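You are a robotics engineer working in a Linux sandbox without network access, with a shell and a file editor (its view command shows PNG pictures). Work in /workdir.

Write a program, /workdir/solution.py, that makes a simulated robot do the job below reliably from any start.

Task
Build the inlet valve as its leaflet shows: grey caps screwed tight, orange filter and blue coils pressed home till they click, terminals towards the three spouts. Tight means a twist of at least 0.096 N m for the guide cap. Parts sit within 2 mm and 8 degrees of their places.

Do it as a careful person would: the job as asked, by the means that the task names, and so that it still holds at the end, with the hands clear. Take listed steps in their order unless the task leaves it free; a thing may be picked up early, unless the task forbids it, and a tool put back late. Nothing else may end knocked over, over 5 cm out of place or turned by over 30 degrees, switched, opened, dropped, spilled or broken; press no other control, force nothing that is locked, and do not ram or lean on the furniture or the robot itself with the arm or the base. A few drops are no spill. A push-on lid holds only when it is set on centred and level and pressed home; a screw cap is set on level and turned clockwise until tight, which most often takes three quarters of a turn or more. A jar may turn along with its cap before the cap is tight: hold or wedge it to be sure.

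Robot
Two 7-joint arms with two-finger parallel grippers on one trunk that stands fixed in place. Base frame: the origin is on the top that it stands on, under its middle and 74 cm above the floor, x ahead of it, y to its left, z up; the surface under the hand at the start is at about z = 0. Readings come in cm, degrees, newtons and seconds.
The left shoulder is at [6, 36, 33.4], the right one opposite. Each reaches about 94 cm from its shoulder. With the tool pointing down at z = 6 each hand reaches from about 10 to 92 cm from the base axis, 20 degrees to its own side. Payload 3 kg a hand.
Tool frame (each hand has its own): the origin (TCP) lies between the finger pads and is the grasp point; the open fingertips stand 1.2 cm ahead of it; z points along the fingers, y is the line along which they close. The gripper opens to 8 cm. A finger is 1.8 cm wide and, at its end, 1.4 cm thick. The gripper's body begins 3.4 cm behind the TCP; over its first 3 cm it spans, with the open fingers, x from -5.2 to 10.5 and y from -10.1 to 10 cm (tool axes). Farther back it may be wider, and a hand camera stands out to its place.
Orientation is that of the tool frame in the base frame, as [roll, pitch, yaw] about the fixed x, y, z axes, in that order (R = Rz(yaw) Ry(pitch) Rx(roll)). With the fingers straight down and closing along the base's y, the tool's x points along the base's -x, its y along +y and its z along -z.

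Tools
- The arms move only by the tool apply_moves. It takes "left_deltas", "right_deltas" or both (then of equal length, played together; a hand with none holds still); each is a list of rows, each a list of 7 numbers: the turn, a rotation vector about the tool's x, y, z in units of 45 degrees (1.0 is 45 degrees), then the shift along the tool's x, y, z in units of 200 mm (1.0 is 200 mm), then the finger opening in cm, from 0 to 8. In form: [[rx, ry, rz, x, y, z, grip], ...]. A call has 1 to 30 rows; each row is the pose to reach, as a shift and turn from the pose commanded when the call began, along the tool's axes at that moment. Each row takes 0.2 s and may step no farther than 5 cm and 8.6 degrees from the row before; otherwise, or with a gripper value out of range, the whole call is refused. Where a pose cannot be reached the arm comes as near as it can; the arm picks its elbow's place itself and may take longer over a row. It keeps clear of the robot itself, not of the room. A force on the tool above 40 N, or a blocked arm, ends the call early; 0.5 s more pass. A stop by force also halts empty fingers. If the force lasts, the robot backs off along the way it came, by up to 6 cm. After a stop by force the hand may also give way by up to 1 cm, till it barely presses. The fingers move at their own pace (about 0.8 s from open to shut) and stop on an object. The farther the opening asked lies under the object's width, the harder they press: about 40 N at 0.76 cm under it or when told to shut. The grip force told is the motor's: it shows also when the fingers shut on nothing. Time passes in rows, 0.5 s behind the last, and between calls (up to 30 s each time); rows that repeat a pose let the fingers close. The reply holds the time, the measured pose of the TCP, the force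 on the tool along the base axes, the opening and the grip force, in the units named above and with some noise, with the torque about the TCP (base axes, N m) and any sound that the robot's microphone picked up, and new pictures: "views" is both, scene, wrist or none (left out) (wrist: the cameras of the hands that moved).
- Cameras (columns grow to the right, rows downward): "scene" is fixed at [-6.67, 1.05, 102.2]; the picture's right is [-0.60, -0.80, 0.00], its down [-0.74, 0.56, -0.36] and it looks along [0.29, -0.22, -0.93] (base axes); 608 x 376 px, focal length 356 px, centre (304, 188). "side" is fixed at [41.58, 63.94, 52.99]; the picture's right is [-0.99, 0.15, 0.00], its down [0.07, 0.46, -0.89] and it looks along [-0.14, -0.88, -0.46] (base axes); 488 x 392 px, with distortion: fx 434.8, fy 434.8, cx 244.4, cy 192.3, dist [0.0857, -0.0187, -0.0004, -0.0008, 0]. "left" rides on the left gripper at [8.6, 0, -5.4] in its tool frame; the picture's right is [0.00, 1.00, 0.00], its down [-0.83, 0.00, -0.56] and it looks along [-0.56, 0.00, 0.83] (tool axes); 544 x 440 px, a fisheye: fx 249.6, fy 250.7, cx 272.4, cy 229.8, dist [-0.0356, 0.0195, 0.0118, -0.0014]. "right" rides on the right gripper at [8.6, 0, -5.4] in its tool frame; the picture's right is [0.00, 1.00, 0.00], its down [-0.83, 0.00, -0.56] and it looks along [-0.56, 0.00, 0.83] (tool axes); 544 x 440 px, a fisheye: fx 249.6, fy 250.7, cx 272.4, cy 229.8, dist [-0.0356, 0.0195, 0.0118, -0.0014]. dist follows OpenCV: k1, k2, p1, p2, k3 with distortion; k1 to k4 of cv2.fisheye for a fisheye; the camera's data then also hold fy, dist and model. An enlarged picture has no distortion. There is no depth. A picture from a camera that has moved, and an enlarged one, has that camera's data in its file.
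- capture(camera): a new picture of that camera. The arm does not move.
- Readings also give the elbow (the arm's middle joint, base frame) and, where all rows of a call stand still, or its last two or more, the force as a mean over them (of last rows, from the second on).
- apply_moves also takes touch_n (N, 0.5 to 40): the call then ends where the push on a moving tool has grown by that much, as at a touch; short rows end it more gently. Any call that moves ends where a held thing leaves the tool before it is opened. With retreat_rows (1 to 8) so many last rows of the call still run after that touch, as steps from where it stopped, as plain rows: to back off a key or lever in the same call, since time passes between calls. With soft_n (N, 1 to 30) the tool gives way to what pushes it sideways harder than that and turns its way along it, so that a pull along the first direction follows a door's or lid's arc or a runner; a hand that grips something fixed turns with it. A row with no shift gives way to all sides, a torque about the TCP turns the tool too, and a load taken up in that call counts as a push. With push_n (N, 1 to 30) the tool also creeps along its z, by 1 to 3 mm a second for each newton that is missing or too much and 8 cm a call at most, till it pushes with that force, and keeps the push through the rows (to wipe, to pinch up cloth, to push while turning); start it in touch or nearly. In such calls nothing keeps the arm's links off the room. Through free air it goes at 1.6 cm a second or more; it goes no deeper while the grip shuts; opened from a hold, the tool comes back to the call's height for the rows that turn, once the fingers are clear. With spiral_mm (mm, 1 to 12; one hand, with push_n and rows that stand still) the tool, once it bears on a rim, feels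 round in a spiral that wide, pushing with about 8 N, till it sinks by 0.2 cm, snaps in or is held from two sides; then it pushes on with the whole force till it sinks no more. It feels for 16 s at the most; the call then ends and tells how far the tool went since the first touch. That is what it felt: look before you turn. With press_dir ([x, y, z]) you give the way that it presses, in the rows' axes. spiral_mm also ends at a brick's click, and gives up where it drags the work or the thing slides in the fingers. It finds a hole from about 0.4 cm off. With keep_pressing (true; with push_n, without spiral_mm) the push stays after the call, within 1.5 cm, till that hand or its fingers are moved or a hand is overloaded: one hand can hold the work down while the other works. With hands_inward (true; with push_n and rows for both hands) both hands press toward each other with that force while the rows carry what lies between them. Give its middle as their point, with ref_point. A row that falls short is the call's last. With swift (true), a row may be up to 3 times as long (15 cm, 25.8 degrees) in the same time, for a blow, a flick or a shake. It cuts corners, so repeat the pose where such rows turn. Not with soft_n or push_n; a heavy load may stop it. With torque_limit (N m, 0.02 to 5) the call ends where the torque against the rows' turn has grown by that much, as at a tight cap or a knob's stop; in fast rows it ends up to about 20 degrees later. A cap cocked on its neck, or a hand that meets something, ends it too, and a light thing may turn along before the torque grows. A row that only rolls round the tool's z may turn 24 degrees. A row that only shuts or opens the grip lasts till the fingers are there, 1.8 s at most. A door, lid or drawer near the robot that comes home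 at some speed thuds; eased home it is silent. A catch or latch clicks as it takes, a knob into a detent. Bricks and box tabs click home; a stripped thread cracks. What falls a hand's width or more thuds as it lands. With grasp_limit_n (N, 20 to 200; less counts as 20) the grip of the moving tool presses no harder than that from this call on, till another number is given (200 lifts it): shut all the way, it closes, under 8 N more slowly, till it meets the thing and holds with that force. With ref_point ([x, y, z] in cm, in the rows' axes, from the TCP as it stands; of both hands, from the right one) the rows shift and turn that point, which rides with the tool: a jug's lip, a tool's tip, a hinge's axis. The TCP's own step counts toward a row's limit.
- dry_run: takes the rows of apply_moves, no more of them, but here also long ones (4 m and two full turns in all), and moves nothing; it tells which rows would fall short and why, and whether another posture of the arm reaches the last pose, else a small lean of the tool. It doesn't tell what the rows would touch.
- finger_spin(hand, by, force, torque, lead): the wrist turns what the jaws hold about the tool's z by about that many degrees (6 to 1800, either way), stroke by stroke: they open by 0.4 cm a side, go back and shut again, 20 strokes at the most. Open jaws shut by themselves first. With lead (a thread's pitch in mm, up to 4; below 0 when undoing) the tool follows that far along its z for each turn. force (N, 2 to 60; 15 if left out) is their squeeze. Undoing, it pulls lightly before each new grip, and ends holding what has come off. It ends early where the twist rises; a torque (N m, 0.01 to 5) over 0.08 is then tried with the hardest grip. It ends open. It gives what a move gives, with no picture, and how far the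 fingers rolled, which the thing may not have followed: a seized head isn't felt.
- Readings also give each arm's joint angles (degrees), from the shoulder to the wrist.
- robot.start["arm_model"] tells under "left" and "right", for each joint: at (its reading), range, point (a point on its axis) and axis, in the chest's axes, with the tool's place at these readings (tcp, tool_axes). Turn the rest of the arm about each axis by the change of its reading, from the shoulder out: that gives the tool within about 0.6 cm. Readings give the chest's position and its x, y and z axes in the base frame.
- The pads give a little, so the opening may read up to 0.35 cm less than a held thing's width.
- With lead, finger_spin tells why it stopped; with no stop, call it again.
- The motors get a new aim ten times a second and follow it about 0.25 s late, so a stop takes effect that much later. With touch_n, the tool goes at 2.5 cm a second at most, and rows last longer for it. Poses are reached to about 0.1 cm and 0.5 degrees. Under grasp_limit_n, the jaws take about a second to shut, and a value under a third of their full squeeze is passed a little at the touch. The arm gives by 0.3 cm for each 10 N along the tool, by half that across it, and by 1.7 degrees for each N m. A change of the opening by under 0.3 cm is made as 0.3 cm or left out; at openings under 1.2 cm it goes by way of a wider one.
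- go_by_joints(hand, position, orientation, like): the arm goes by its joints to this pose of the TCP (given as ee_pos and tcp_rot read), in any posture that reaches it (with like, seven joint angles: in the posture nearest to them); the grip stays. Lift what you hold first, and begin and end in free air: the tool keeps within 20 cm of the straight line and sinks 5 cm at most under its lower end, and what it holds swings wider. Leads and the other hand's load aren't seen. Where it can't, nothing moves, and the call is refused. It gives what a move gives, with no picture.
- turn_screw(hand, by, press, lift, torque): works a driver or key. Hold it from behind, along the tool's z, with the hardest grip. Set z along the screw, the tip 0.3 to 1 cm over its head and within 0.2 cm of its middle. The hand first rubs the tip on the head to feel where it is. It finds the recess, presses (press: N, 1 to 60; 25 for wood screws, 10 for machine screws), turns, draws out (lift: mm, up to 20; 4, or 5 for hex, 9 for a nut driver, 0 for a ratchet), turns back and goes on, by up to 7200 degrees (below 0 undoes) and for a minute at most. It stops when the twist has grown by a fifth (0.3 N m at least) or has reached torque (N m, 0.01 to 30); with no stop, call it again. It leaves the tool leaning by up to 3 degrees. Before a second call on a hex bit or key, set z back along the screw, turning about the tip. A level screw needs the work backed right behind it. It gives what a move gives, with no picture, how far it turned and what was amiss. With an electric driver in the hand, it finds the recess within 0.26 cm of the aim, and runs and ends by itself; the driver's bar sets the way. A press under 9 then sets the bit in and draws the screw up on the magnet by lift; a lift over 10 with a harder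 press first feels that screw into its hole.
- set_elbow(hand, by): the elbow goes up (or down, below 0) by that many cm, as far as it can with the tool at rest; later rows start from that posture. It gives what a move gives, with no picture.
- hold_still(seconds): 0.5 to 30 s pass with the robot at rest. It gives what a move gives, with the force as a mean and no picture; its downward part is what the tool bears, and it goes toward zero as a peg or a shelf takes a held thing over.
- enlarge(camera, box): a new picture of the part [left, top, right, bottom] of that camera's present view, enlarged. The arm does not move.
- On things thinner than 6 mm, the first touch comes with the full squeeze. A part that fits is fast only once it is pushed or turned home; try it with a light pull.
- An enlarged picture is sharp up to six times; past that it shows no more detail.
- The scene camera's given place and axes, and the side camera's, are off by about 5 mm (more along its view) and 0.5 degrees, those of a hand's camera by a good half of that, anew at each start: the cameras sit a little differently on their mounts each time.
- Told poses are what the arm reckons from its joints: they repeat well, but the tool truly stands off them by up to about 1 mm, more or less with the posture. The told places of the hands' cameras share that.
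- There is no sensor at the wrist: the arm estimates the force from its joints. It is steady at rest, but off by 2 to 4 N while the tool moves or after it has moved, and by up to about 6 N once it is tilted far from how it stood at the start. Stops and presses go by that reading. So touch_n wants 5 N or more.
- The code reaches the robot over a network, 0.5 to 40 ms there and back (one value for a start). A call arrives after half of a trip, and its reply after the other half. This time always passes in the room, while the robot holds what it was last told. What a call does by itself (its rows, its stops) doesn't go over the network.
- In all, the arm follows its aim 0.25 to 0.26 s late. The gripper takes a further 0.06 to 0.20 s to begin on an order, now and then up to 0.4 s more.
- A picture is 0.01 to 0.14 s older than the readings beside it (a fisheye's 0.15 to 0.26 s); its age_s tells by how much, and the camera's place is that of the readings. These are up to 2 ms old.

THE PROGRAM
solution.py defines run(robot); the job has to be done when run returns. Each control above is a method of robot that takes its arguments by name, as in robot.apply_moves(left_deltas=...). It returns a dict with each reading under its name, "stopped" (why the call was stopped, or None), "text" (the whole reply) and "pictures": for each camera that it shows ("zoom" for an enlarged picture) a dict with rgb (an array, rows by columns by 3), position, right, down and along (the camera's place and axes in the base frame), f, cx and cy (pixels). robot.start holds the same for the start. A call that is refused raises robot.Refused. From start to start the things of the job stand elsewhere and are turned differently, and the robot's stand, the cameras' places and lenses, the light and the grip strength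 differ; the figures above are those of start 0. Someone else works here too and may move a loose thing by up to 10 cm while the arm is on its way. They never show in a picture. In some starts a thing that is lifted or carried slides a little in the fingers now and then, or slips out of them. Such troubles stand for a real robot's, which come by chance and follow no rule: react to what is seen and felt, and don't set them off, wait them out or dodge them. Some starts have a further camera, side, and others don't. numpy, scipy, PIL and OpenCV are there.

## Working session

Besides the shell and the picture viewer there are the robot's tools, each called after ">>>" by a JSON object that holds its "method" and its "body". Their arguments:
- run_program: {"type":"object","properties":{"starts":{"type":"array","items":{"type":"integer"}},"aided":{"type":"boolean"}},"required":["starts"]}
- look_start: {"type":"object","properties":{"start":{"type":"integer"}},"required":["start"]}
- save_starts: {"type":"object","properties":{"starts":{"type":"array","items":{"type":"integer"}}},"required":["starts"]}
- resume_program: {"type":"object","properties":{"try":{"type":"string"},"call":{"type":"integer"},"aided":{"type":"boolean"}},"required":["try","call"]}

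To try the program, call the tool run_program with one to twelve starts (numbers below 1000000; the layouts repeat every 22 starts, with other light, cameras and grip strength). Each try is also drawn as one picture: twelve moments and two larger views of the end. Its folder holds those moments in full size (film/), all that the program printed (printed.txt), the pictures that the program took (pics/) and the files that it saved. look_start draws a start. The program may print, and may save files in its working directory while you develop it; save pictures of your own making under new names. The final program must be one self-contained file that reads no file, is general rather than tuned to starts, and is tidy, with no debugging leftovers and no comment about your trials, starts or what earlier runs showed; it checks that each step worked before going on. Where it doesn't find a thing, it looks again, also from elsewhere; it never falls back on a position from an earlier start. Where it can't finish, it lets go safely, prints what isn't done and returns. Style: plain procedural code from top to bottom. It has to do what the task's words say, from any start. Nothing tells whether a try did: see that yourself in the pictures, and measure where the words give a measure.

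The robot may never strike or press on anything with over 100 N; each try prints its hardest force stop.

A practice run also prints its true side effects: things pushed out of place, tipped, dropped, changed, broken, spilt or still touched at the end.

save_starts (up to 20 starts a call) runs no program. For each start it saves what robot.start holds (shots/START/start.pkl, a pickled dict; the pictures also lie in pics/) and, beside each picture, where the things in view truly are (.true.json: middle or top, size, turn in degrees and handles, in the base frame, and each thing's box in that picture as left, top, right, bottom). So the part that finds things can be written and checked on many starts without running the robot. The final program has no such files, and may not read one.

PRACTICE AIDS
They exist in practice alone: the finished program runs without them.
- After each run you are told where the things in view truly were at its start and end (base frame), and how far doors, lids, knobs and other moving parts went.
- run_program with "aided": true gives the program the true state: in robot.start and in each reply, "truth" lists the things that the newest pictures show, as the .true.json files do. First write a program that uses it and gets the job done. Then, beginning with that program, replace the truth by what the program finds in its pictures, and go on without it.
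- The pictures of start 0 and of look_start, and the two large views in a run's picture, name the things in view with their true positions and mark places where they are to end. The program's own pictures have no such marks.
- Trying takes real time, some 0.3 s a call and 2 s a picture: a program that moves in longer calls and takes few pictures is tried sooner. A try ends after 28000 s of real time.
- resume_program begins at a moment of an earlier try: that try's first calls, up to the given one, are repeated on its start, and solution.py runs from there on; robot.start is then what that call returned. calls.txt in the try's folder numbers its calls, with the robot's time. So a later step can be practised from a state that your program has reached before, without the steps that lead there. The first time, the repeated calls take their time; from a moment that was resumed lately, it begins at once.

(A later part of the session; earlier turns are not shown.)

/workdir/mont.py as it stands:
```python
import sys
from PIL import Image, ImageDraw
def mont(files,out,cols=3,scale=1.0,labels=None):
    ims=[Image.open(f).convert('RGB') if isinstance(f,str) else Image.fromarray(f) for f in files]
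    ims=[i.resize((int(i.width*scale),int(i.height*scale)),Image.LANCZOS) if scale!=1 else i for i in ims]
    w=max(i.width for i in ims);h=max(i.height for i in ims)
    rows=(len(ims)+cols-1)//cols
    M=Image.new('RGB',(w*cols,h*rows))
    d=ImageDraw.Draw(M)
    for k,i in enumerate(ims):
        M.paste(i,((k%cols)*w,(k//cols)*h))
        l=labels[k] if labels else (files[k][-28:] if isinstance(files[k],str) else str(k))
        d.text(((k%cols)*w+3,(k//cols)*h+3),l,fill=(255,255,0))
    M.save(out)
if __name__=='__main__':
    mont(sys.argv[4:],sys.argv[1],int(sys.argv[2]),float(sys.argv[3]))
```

>>> {"method": "run_program", "body": {"starts": [0,1,2,6], "aided": true}}

```text
start 0: the program ran to its end; ended at 70 s after 56 calls; force stops 0; side effects: none; picture: runs/017_start0/film.png
truly, at the start (base frame, cm): valve diaphragm middle [20.8, 10.5, 0.7], turned 129.0 degrees; valve plunger middle [20.3, 4.0, 1.9], turned 90.0 degrees; valve diaphragm middle [14.2, -17.5, 0.7], turned -150.0 degrees; valve plunger middle [24.5, 4.0, 1.9], turned 90.0 degrees; valve diaphragm middle [21.3, -3.0, 0.7], turned -49.0 degrees; valve plunger middle [28.7, 4.0, 1.9], turned 90.0 degrees; guide cap middle [36.0, -17.1, 1.3], turned 77.0 degrees; valve coil middle [38.2, -33.8, 1.4], turned -114.0 degrees; guide cap middle [29.8, -36.8, 1.3], turned -108.0 degrees; valve coil middle [12.3, -25.2, 1.4], turned -136.0 degrees; guide cap middle [36.9, -27.1, 1.3], turned 175.0 degrees; valve coil middle [27.6, -47.3, 1.4], turned -175.0 degrees; inlet filter middle [31.6, 13.0, 1.4], turned -97.0 degrees; valve leaflet middle [56.2, -19.1, 13.3], turned -85.0 degrees; blue plug middle [27.4, 16.8, 3.1], turned 90.0 degrees; brown plug middle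 [23.6, 16.8, 3.1], turned 90.0 degrees
truly, at the end (base frame, cm): valve diaphragm middle [20.8, 10.5, 0.7], turned 129.0 degrees; valve plunger middle [20.3, 4.0, 1.9], turned 90.0 degrees; valve diaphragm middle [14.2, -17.5, 0.7], turned -150.0 degrees; valve plunger middle [24.5, 4.0, 1.9], turned 90.0 degrees; valve diaphragm middle [21.3, -3.0, 0.7], turned -49.0 degrees; valve plunger middle [28.7, 4.0, 1.9], turned 90.0 degrees; guide cap middle [36.0, -17.1, 1.3], turned 77.0 degrees; valve coil middle [38.2, -33.8, 1.4], turned -114.0 degrees; guide cap middle [29.8, -36.8, 1.3], turned -108.0 degrees; valve coil middle [12.3, -25.2, 1.4], turned -136.0 degrees; guide cap middle [36.9, -27.1, 1.3], turned 175.0 degrees; valve coil middle [27.6, -47.3, 1.4], turned -175.0 degrees; inlet filter middle [31.6, 13.0, 1.4], turned -97.0 degrees; valve leaflet middle [56.2, -19.1, 13.3], turned -85.0 degrees; blue plug middle [27.4, 16.8, 3.1], turned 90.0 degrees; brown plug middle [23.6, 16.8, 3.1], turned 90.0 degrees
survey 8 left 5.8 [ 18.8  -5.9  14.6 124.9  19.3  90.8  28. ] 5.8 5.5 5
survey -16 left 4.4 [27.8 24.9 28.7 89.3 16.3 88.7 53. ] 0.8 9.5 15
survey -36.0 left 5.2 [  39.3   72.6   92.6   70.2 -108.   108.5  -77. ] 6.0 18.5 31
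calib left 0.4 [ -0.2  76.5  86.1 114.6 -79.2  80.9 -67. ]
    [  -0.4   77.7   86.8  114.6  -80.2   81.9 -164.7] 22.9
    [  0.2  71.9  83.7 114.7 -75.8  77.1 -45.7] 27.5
    [  0.1  71.9  83.8 114.9 -76.1  77.   74.5] 32.1
    [ -0.1  75.6  85.6 114.4 -78.4  80.3 -67.4] 37.2
   off [  3.4  75.6  86.5 119.1 -79.4  80.  -58.7] [  3.5  76.   86.6 118.8 -79.2  80.4 -59. ] [ 0.   0.1 -0. ]
calib right 9.1 [-25.2  16.8  76.6 151.9 144.4 -28.8 -37. ]
    [ -27.3   18.4   79.8  152.8  140.5  -29.5 -160.4] 51.6
    [-25.8  17.5  77.6 152.1 143.  -29.3 -43.4] 56.1
    [-24.2  16.2  75.4 151.7 145.6 -28.4  73.7] 60.6
    [-26.3  17.6  78.  152.3 142.8 -29.  -35.4] 65.0
   off [-44.7  18.9  82.  153.5 140.2 -29.6 -47.4] [-42.7  17.1  79.3 152.9 143.1 -28.9 -50.6] [-0.1  0.   0. ]
   low [ -4.1  21.2  57.7 154.4 127.1 -22.4 -17.7] [ -3.   20.6  56.6 154.2 128.4 -22.  -18.6] [ 0.9 -0.3 -0.3]
   up [-26.5  17.7  78.6 152.4 142.1 -29.3 -34.6] [-0.3 -0.4  0.3] 70.2
done 70.2 96

start 1: the program ran to its end; ended at 47 s after 45 calls; force stops 0; side effects: none; picture: runs/017_start1/film.png
truly, at the start (base frame, cm): valve diaphragm middle [44.0, -41.8, 0.7], turned -115.0 degrees; valve plunger middle [25.3, -21.0, 1.9], turned 90.0 degrees; valve diaphragm middle [16.9, -17.3, 0.7], turned -147.0 degrees; valve plunger middle [29.5, -21.0, 1.9], turned 90.0 degrees; valve diaphragm middle [13.8, -55.1, 0.7], turned 12.0 degrees; valve plunger middle [33.7, -21.0, 1.9], turned 90.0 degrees; guide cap middle [24.4, -61.2, 1.3], turned 20.0 degrees; valve coil middle [19.2, -36.8, 1.4], turned 160.0 degrees; guide cap middle [49.7, -70.1, 1.3], turned -14.0 degrees; valve coil middle [18.2, -69.5, 1.4], turned 121.0 degrees; guide cap middle [44.5, -50.2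, 1.3], turned -79.0 degrees; valve coil middle [37.0, -69.1, 1.4], turned 157.0 degrees; inlet filter middle [46.2, -16.5, 1.4], turned 130.0 degrees; valve leaflet middle [62.1, -34.7, 13.3], turned -93.0 degrees; blue plug middle [32.4, -8.2, 3.1], turned 90.0 degrees; brown plug middle [28.6, -8.2, 3.1], turned 90.0 degrees
truly, at the end (base frame, cm): valve diaphragm middle [44.0, -41.8, 0.7], turned -115.0 degrees; valve plunger middle [25.3, -21.0, 1.9], turned 90.0 degrees; valve diaphragm middle [16.9, -17.3, 0.7], turned -147.0 degrees; valve plunger middle [29.5, -21.0, 1.9], turned 90.0 degrees; valve diaphragm middle [13.8, -55.1, 0.7], turned 12.0 degrees; valve plunger middle [33.7, -21.0, 1.9], turned 90.0 degrees; guide cap middle [24.4, -61.2, 1.3], turned 20.0 degrees; valve coil middle [19.2, -36.8, 1.4], turned 160.0 degrees; guide cap middle [49.7, -70.1, 1.3], turned -14.0 degrees; valve coil middle [18.2, -69.5, 1.4], turned 121.0 degrees; guide cap middle [44.5, -50.2, 1.3], turned -79.0 degrees; valve coil middle [37.0, -69.1, 1.4], turned 157.0 degrees; inlet filter middle [46.2, -16.5, 1.4], turned 130.0 degrees; valve leaflet middle [62.1, -34.7, 13.3], turned -93.0 degrees; blue plug middle [32.4, -8.2, 3.1], turned 90.0 degrees; brown plug middle [28.6, -8.2, 3.1], turned 90.0 degrees
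survey 8 left 6.0 [ 18.8  -5.9  14.6 124.9  19.3  90.8  28. ] 1.3 6.2 7
survey -16 left 4.4 [15.1 29.2 45.3 89.6  8.9 87.3 58. ] 0.4 10.2 18
survey -40 right 5.8 [  5.  -20.2  -9.6 138.5  -5.1  95.7  -2. ] 0.6 15.2 29
survey -60 right 4.3 [ -0.3 -10.5 -28.2 128.4 -19.6  92.6 -22. ] 1.6 18.8 39
calib right 7.9 [  50.6   15.7  -77.3  152.5 -145.9  -28.2   33. ]
    [  48.7   14.4  -74.7  152.1 -148.8  -27.5 -161.7] 29.8
    [  50.6   15.8  -77.2  152.5 -146.1  -28.1  -44.9] 34.3
    [  51.7   16.7  -79.   153.1 -143.3  -28.5   71.7] 38.8
    [  49.9   15.6  -76.7  152.4 -146.1  -28.1   33.1] 41.5
   off [  71.3   15.8  -82.9  154.8 -144.6  -27.7   46.7] [  70.7   15.   -82.1  154.6 -146.2  -27.4   48.2] [ 0.   0.  -0.1]
   low [  27.6   19.8  -56.3  154.7 -130.2  -21.    15. ] [  27.4   19.8  -56.7  155.1 -128.8  -21.3   13.1] [ 0.4  0.1 -0.1]
   up [  50.2   15.3  -77.2  152.7 -145.9  -28.    32.6] [-0.8  0.3  0. ] 46.6
calib left inf None
done 46.6 81

start 2: the program ran to its end; ended at 65 s after 56 calls; force stops 0; side effects: none; picture: runs/017_start2/film.png
truly, at the start (base frame, cm): valve diaphragm middle [42.5, -7.0, 0.7], turned -13.0 degrees; valve plunger middle [25.3, -1.0, 1.9], turned 90.0 degrees; valve diaphragm middle [46.6, 3.0, 0.7], turned 71.0 degrees; valve plunger middle [29.5, -1.0, 1.9], turned 90.0 degrees; valve diaphragm middle [20.2, -10.2, 0.7], turned 145.0 degrees; valve plunger middle [33.7, -1.0, 1.9], turned 90.0 degrees; guide cap middle [36.8, -47.5, 1.3], turned -3.0 degrees; valve coil middle [21.9, -35.0, 1.4], turned -127.0 degrees; guide cap middle [12.4, -49.4, 1.3], turned -149.0 degrees; valve coil middle [32.7, -41.0, 1.4], turned 22.0 degrees; guide cap middle [15.7, -18.4, 1.3], turned 118.0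 degrees; valve coil middle [45.3, -32.9, 1.4], turned 91.0 degrees; inlet filter middle [46.3, -16.4, 1.4], turned 97.0 degrees; valve leaflet middle [61.4, -25.5, 13.3], turned -92.0 degrees; blue plug middle [32.4, 11.8, 3.1], turned 90.0 degrees; brown plug middle [28.6, 11.8, 3.1], turned 90.0 degrees
truly, at the end (base frame, cm): valve diaphragm middle [42.5, -7.0, 0.7], turned -13.0 degrees; valve plunger middle [25.3, -1.0, 1.9], turned 90.0 degrees; valve diaphragm middle [46.6, 3.0, 0.7], turned 71.0 degrees; valve plunger middle [29.5, -1.0, 1.9], turned 90.0 degrees; valve diaphragm middle [20.2, -10.2, 0.7], turned 145.0 degrees; valve plunger middle [33.7, -1.0, 1.9], turned 90.0 degrees; guide cap middle [36.8, -47.5, 1.3], turned -3.0 degrees; valve coil middle [21.9, -35.0, 1.4], turned -127.0 degrees; guide cap middle [12.4, -49.4, 1.3], turned -149.0 degrees; valve coil middle [32.7, -41.0, 1.4], turned 22.0 degrees; guide cap middle [15.7, -18.4, 1.3], turned 118.0 degrees; valve coil middle [45.3, -32.9, 1.4], turned 91.0 degrees; inlet filter middle [46.3, -16.4, 1.4], turned 97.0 degrees; valve leaflet middle [61.4, -25.5, 13.3], turned -92.0 degrees; blue plug middle [32.4, 11.8, 3.1], turned 90.0 degrees; brown plug middle [28.6, 11.8, 3.1], turned 90.0 degrees
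survey 8 left 5.9 [ 18.8  -5.9  14.6 124.9  19.3  90.8  28. ] 0.2 5.6 6
survey -16 left 4.4 [15.1 29.2 45.3 89.6  8.9 87.3 58. ] 0.2 9.7 17
survey -40 right 5.8 [  5.  -20.2  -9.6 138.5  -5.1  95.7  -2. ] 0.9 14.7 28
calib right 7.3 [  78.3   13.   -58.9  147.7 -155.4  -27.7   58. ]
    [  75.1   11.9  -54.7  147.5 -158.7  -27.1 -161.3] 21.7
    [  79.1   13.4  -60.   147.8 -154.4  -27.8  -46.2] 26.2
    [  79.3   13.3  -60.4  147.9 -154.2  -27.9   73.4] 30.8
    [  78.7   13.2  -59.6  147.7 -154.9  -27.8   57.3] 33.0
   off [  92.4   14.2  -59.   146.9 -153.7  -28.3   70.8] [  91.7   13.7  -58.2  146.9 -154.6  -28.1   71.5] [-0.   0.1 -0. ]
   low [  61.8   20.1  -45.   149.  -139.5  -21.6   40.4] [  61.1   19.5  -44.6  149.3 -139.6  -21.2   39.7] [-0.1  0.9 -0.9]
   up [  79.4   13.   -60.8  148.1 -154.3  -27.6   56.1] [ 0.2 -1.1  0.6] 38.2
calib left 2.0 [ 55.2  30.1  13.1 105.3  -9.2  45.6  13. ]
    [  52.9   30.5   15.7  105.1  -11.    46.1 -164. ] 50.2
    [ 54.6  30.1  13.7 105.5  -9.7  45.4 -44.3] 54.8
    [ 55.8  30.   12.4 105.3  -8.8  45.6  75. ] 59.5
    [ 54.4  30.1  14.  105.4  -9.6  45.6  13.2] 62.7
   off [ 56.1  41.8  13.   85.2 -10.5  54.3  12.1] [ 56.8  41.6  12.2  85.5 -10.   54.   12. ] [ 0.1  0.  -0. ]
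done 64.8 94

start 6: the program ran to its end; ended at 82 s after 64 calls; force stops 0; side effects: none; picture: runs/017_start6/film.png
truly, at the start (base frame, cm): valve diaphragm middle [22.5, -39.1, 0.7], turned 104.0 degrees; valve plunger middle [25.3, -16.0, 1.9], turned 90.0 degrees; valve diaphragm middle [41.6, -49.4, 0.7], turned -18.0 degrees; valve plunger middle [29.5, -16.0, 1.9], turned 90.0 degrees; valve diaphragm middle [12.7, -19.0, 0.7], turned -123.0 degrees; valve plunger middle [33.7, -16.0, 1.9], turned 90.0 degrees; guide cap middle [41.7, -55.1, 1.3], turned 5.0 degrees; valve coil middle [30.3, -53.5, 1.4], turned -101.0 degrees; guide cap middle [43.6, -30.9, 1.3], turned -154.0 degrees; valve coil middle [7.2, -62.7, 1.4], turned 115.0 degrees; guide cap middle [47.1, -41.9, 1.3], turned -158.0 degrees; valve coil middle [27.4, -67.1, 1.4], turned -177.0 degrees; inlet filter middle [41.1, -16.6, 1.4], turned -51.0 degrees; valve leaflet middle [62.5, -40.8, 13.3], turned -89.0 degrees; blue plug middle [32.4, -3.2, 3.1], turned 90.0 degrees; brown plug middle [28.6, -3.2, 3.1], turned 90.0 degrees
truly, at the end (base frame, cm): valve diaphragm middle [22.5, -39.1, 0.7], turned 104.0 degrees; valve plunger middle [25.3, -16.0, 1.9], turned 90.0 degrees; valve diaphragm middle [41.6, -49.4, 0.7], turned -18.0 degrees; valve plunger middle [29.5, -16.0, 1.9], turned 90.0 degrees; valve diaphragm middle [12.7, -19.0, 0.7], turned -123.0 degrees; valve plunger middle [33.7, -16.0, 1.9], turned 90.0 degrees; guide cap middle [41.7, -55.1, 1.3], turned 5.0 degrees; valve coil middle [30.3, -53.5, 1.4], turned -101.0 degrees; guide cap middle [43.6, -30.9, 1.3], turned -154.0 degrees; valve coil middle [7.2, -62.7, 1.4],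 turned 115.0 degrees; guide cap middle [47.1, -41.9, 1.3], turned -158.0 degrees; valve coil middle [27.4, -67.1, 1.4], turned -177.0 degrees; inlet filter middle [41.1, -16.6, 1.4], turned -51.0 degrees; green plug middle [24.8, -3.2, 3.1], turned 90.0 degrees; black plug middle [21.0, -3.2, 3.1], turned 90.0 degrees; brown plug middle [28.6, -3.2, 3.1], turned 90.0 degrees
survey 8 left 5.9 [ 18.8  -5.9  14.6 124.9  19.3  90.8  28. ] 0.6 5.6 6
survey -16 left 4.4 [15.1 29.2 45.3 89.6  8.9 87.3 58. ] 0.2 9.7 17
survey -40 right 5.8 [  5.  -20.2  -9.6 138.5  -5.1  95.7  -2. ] 0.9 14.8 29
survey -56.0 right 4.3 [  4.2 -14.1 -28.  131.4 -18.3  93.9 -17. ] 1.4 18.6 37
calib right 7.9 [-112.5  -17.6   95.4  155.2 -141.2  -28.7 -142. ]
    [-112.2  -17.5   95.3  155.2 -141.5  -28.5 -164.5] 27.9
    [-111.7  -19.3   93.9  155.7 -138.3  -29.6  -48.5] 32.4
    [-110.8  -20.5   92.4  156.4 -135.6  -30.2   68.6] 37.0
    [-112.6  -17.9   95.5  155.1 -141.   -28.9 -142.3] 44.7
   off [-133.7  -18.1  102.   152.1 -142.1  -29.7 -155.4] [-134.   -17.9  102.5  151.9 -142.4  -29.4 -154.7] [-0.1  0.   0. ]
   low [-138.4  -20.4  119.4  157.1 -125.8  -21.9 -159.8] [-138.7  -19.4  119.5  157.6 -125.8  -20.9 -160.1] [-0.1 -0.2 -0.6]
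   up [-112.   -16.8   94.7  155.4 -141.7  -28.2 -141.7] [ 0.  -0.5  0.3] 50.0
calib left 3.8 [ 46.3  71.   55.6  51.9 -53.   77.3 -92. ]
    [  47.    70.1   53.3   52.   -51.    76.6 -165.6] 63.8
    [ 47.9  69.2  50.8  51.9 -48.2  75.8 -46. ] 68.5
    [ 47.9  68.9  50.7  52.3 -48.4  75.7  74.1] 73.1
    [ 47.   69.9  53.2  52.1 -50.8  76.6 -92.5] 78.8
   off [ 40.   84.   84.4  61.3 -82.1  87.8 -79. ] [ 45.8  67.4  56.8  62.6 -53.4  74.2 -83.7] [ 0.1 -0.   0. ]
done 81.8 108
```

```bash
cd /workdir && ls runs/017_start1 runs/017_start1/pics | head -60 | tr '\n' ' '; cat > dev/lib.py <<'E'
import sys,pickle,glob,json,os
sys.path.insert(0,'/workdir')
from mont import mont
def load(run):
    return pickle.load(open(glob.glob(f'/workdir/runs/{run}/**/views.pkl',recursive=True)[0],'rb'))
E
python3 - <<'E'
import sys; sys.path.insert(0,'dev')
from lib import *
d=load('017_start1')
mont([v['rgb'] for v in d['views'] if v['name'] in('wide','survey')],'v/a.png',3,1)
print([ (v['name'],v['rgb'].shape,v['f']) for v in d['views']])
E
```

```text
runs/017_start1: calls.txt film film.png pics printed.txt solution.py views.pkl  runs/017_start1/pics: 000_left.json 000_left.png 000_right.json 000_right.png 000_scene.json 000_scene.png 000_side.json 000_side.png 007_left.json 007_left.png 008_zoom.json 008_zoom.png 009_zoom.json 009_zoom.png 014_left.json 014_left.png 015_zoom.json 015_zoom.png 016_zoom.json 016_zoom.png 021_right.json 021_right.png 022_zoom.json 022_zoom.png 023_zoom.json 023_zoom.png 027_right.json 027_right.png 028_zoom.json 028_zoom.png 029_zoom.json 029_zoom.png 036_zoom.json 036_zoom.png 039_zoom.json 039_zoom.png 043_zoom.json 043_zoom.png 047_zoom.json 047_zoom.png 048_zoom.json 048_zoom.png [('wide', (440, 544, 3), 249.6), ('survey', (544, 544, 3), 625.5), ('survey',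 (544, 544, 3), 628.4), ('wide', (440, 544, 3), 249.6), ('survey', (544, 544, 3), 625.1), ('survey', (544, 544, 3), 627.7), ('wide', (440, 544, 3), 249.6), ('survey', (544, 544, 3), 623.2), ('survey', (544, 544, 3), 625.5), ('wide', (440, 544, 3), 249.6), ('survey', (544, 544, 3), 624.7), ('survey', (544, 544, 3), 625.5), ('calib', (544, 544, 3), 482.1), ('calib', (544, 544, 3), 445.5), ('calib', (544, 544, 3), 491.6), ('calib', (544, 544, 3), 301.8), ('seat', (544, 544, 3), 1181.0)]
```

View /workdir/v/a.png

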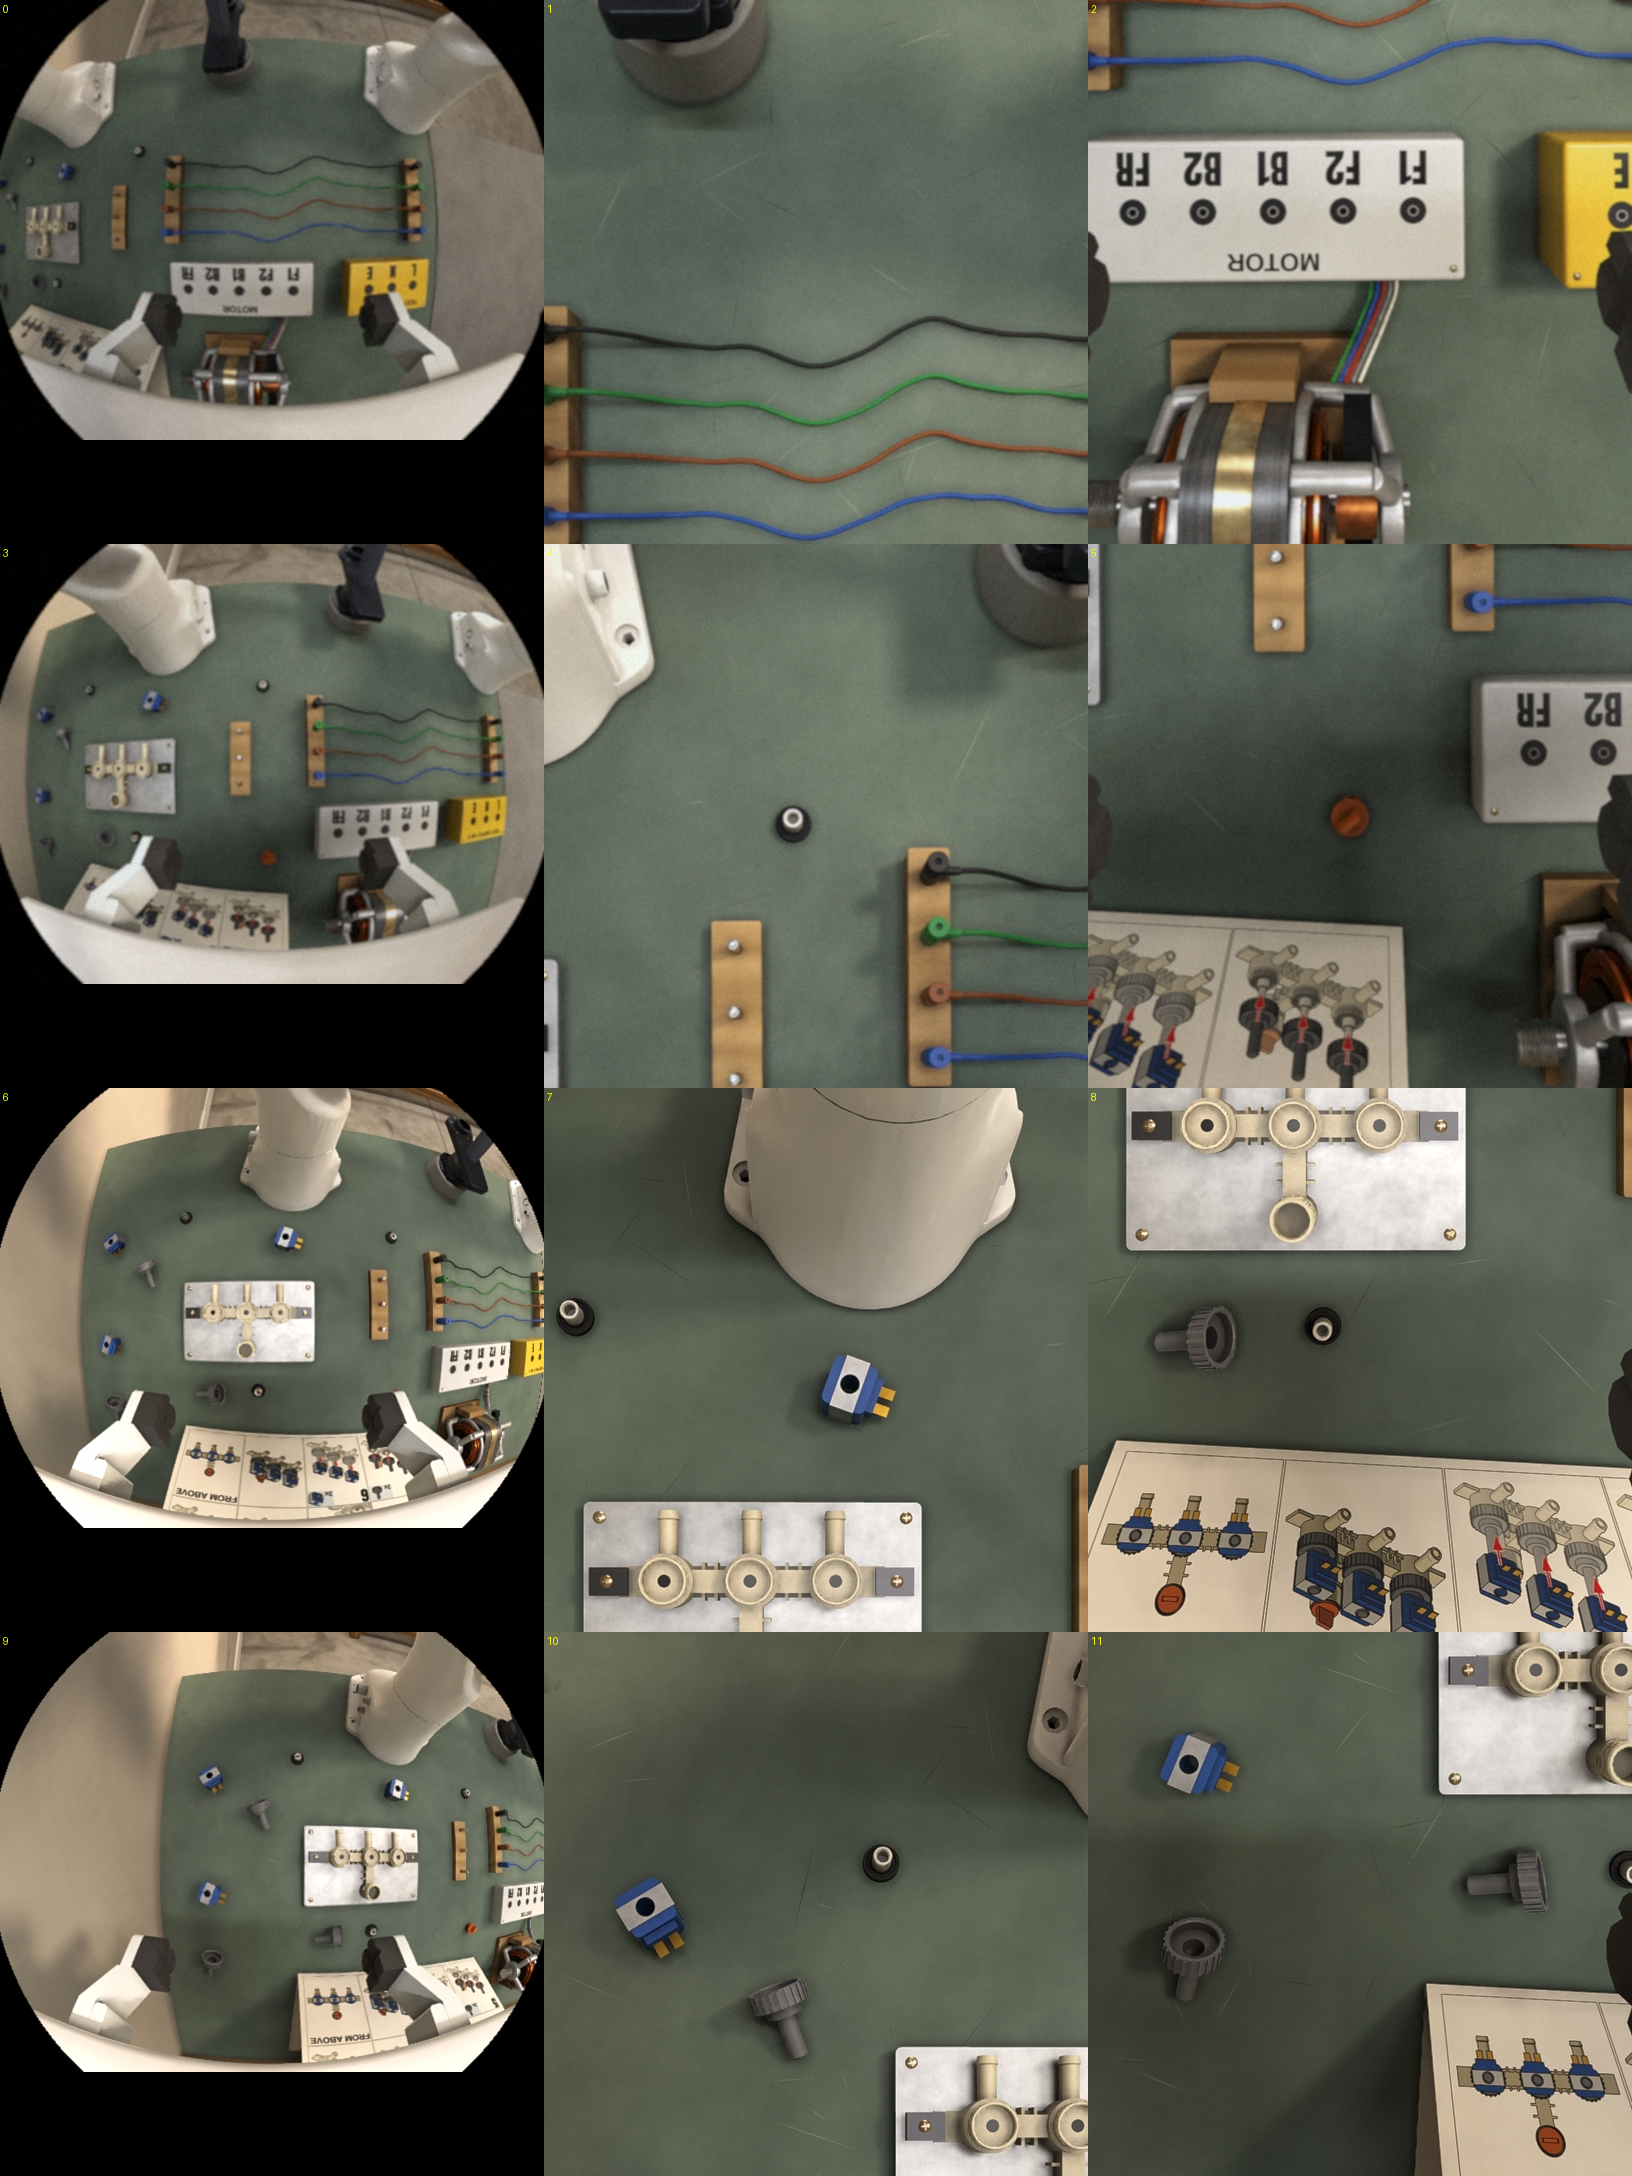

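```bash
cd /workdir && (cat src/a_geometry.py src/b_motion.py src/c_camera.py; echo 'import builtins
LOG=open("log.txt","w")
def print(*a,**k):
    builtins.print(*a,**k,file=LOG,flush=True)
    if a[0]=="TROUBLE": builtins.print(*a)'; cat dev/collect.py) > solution.py
```

```text
(no output)
```

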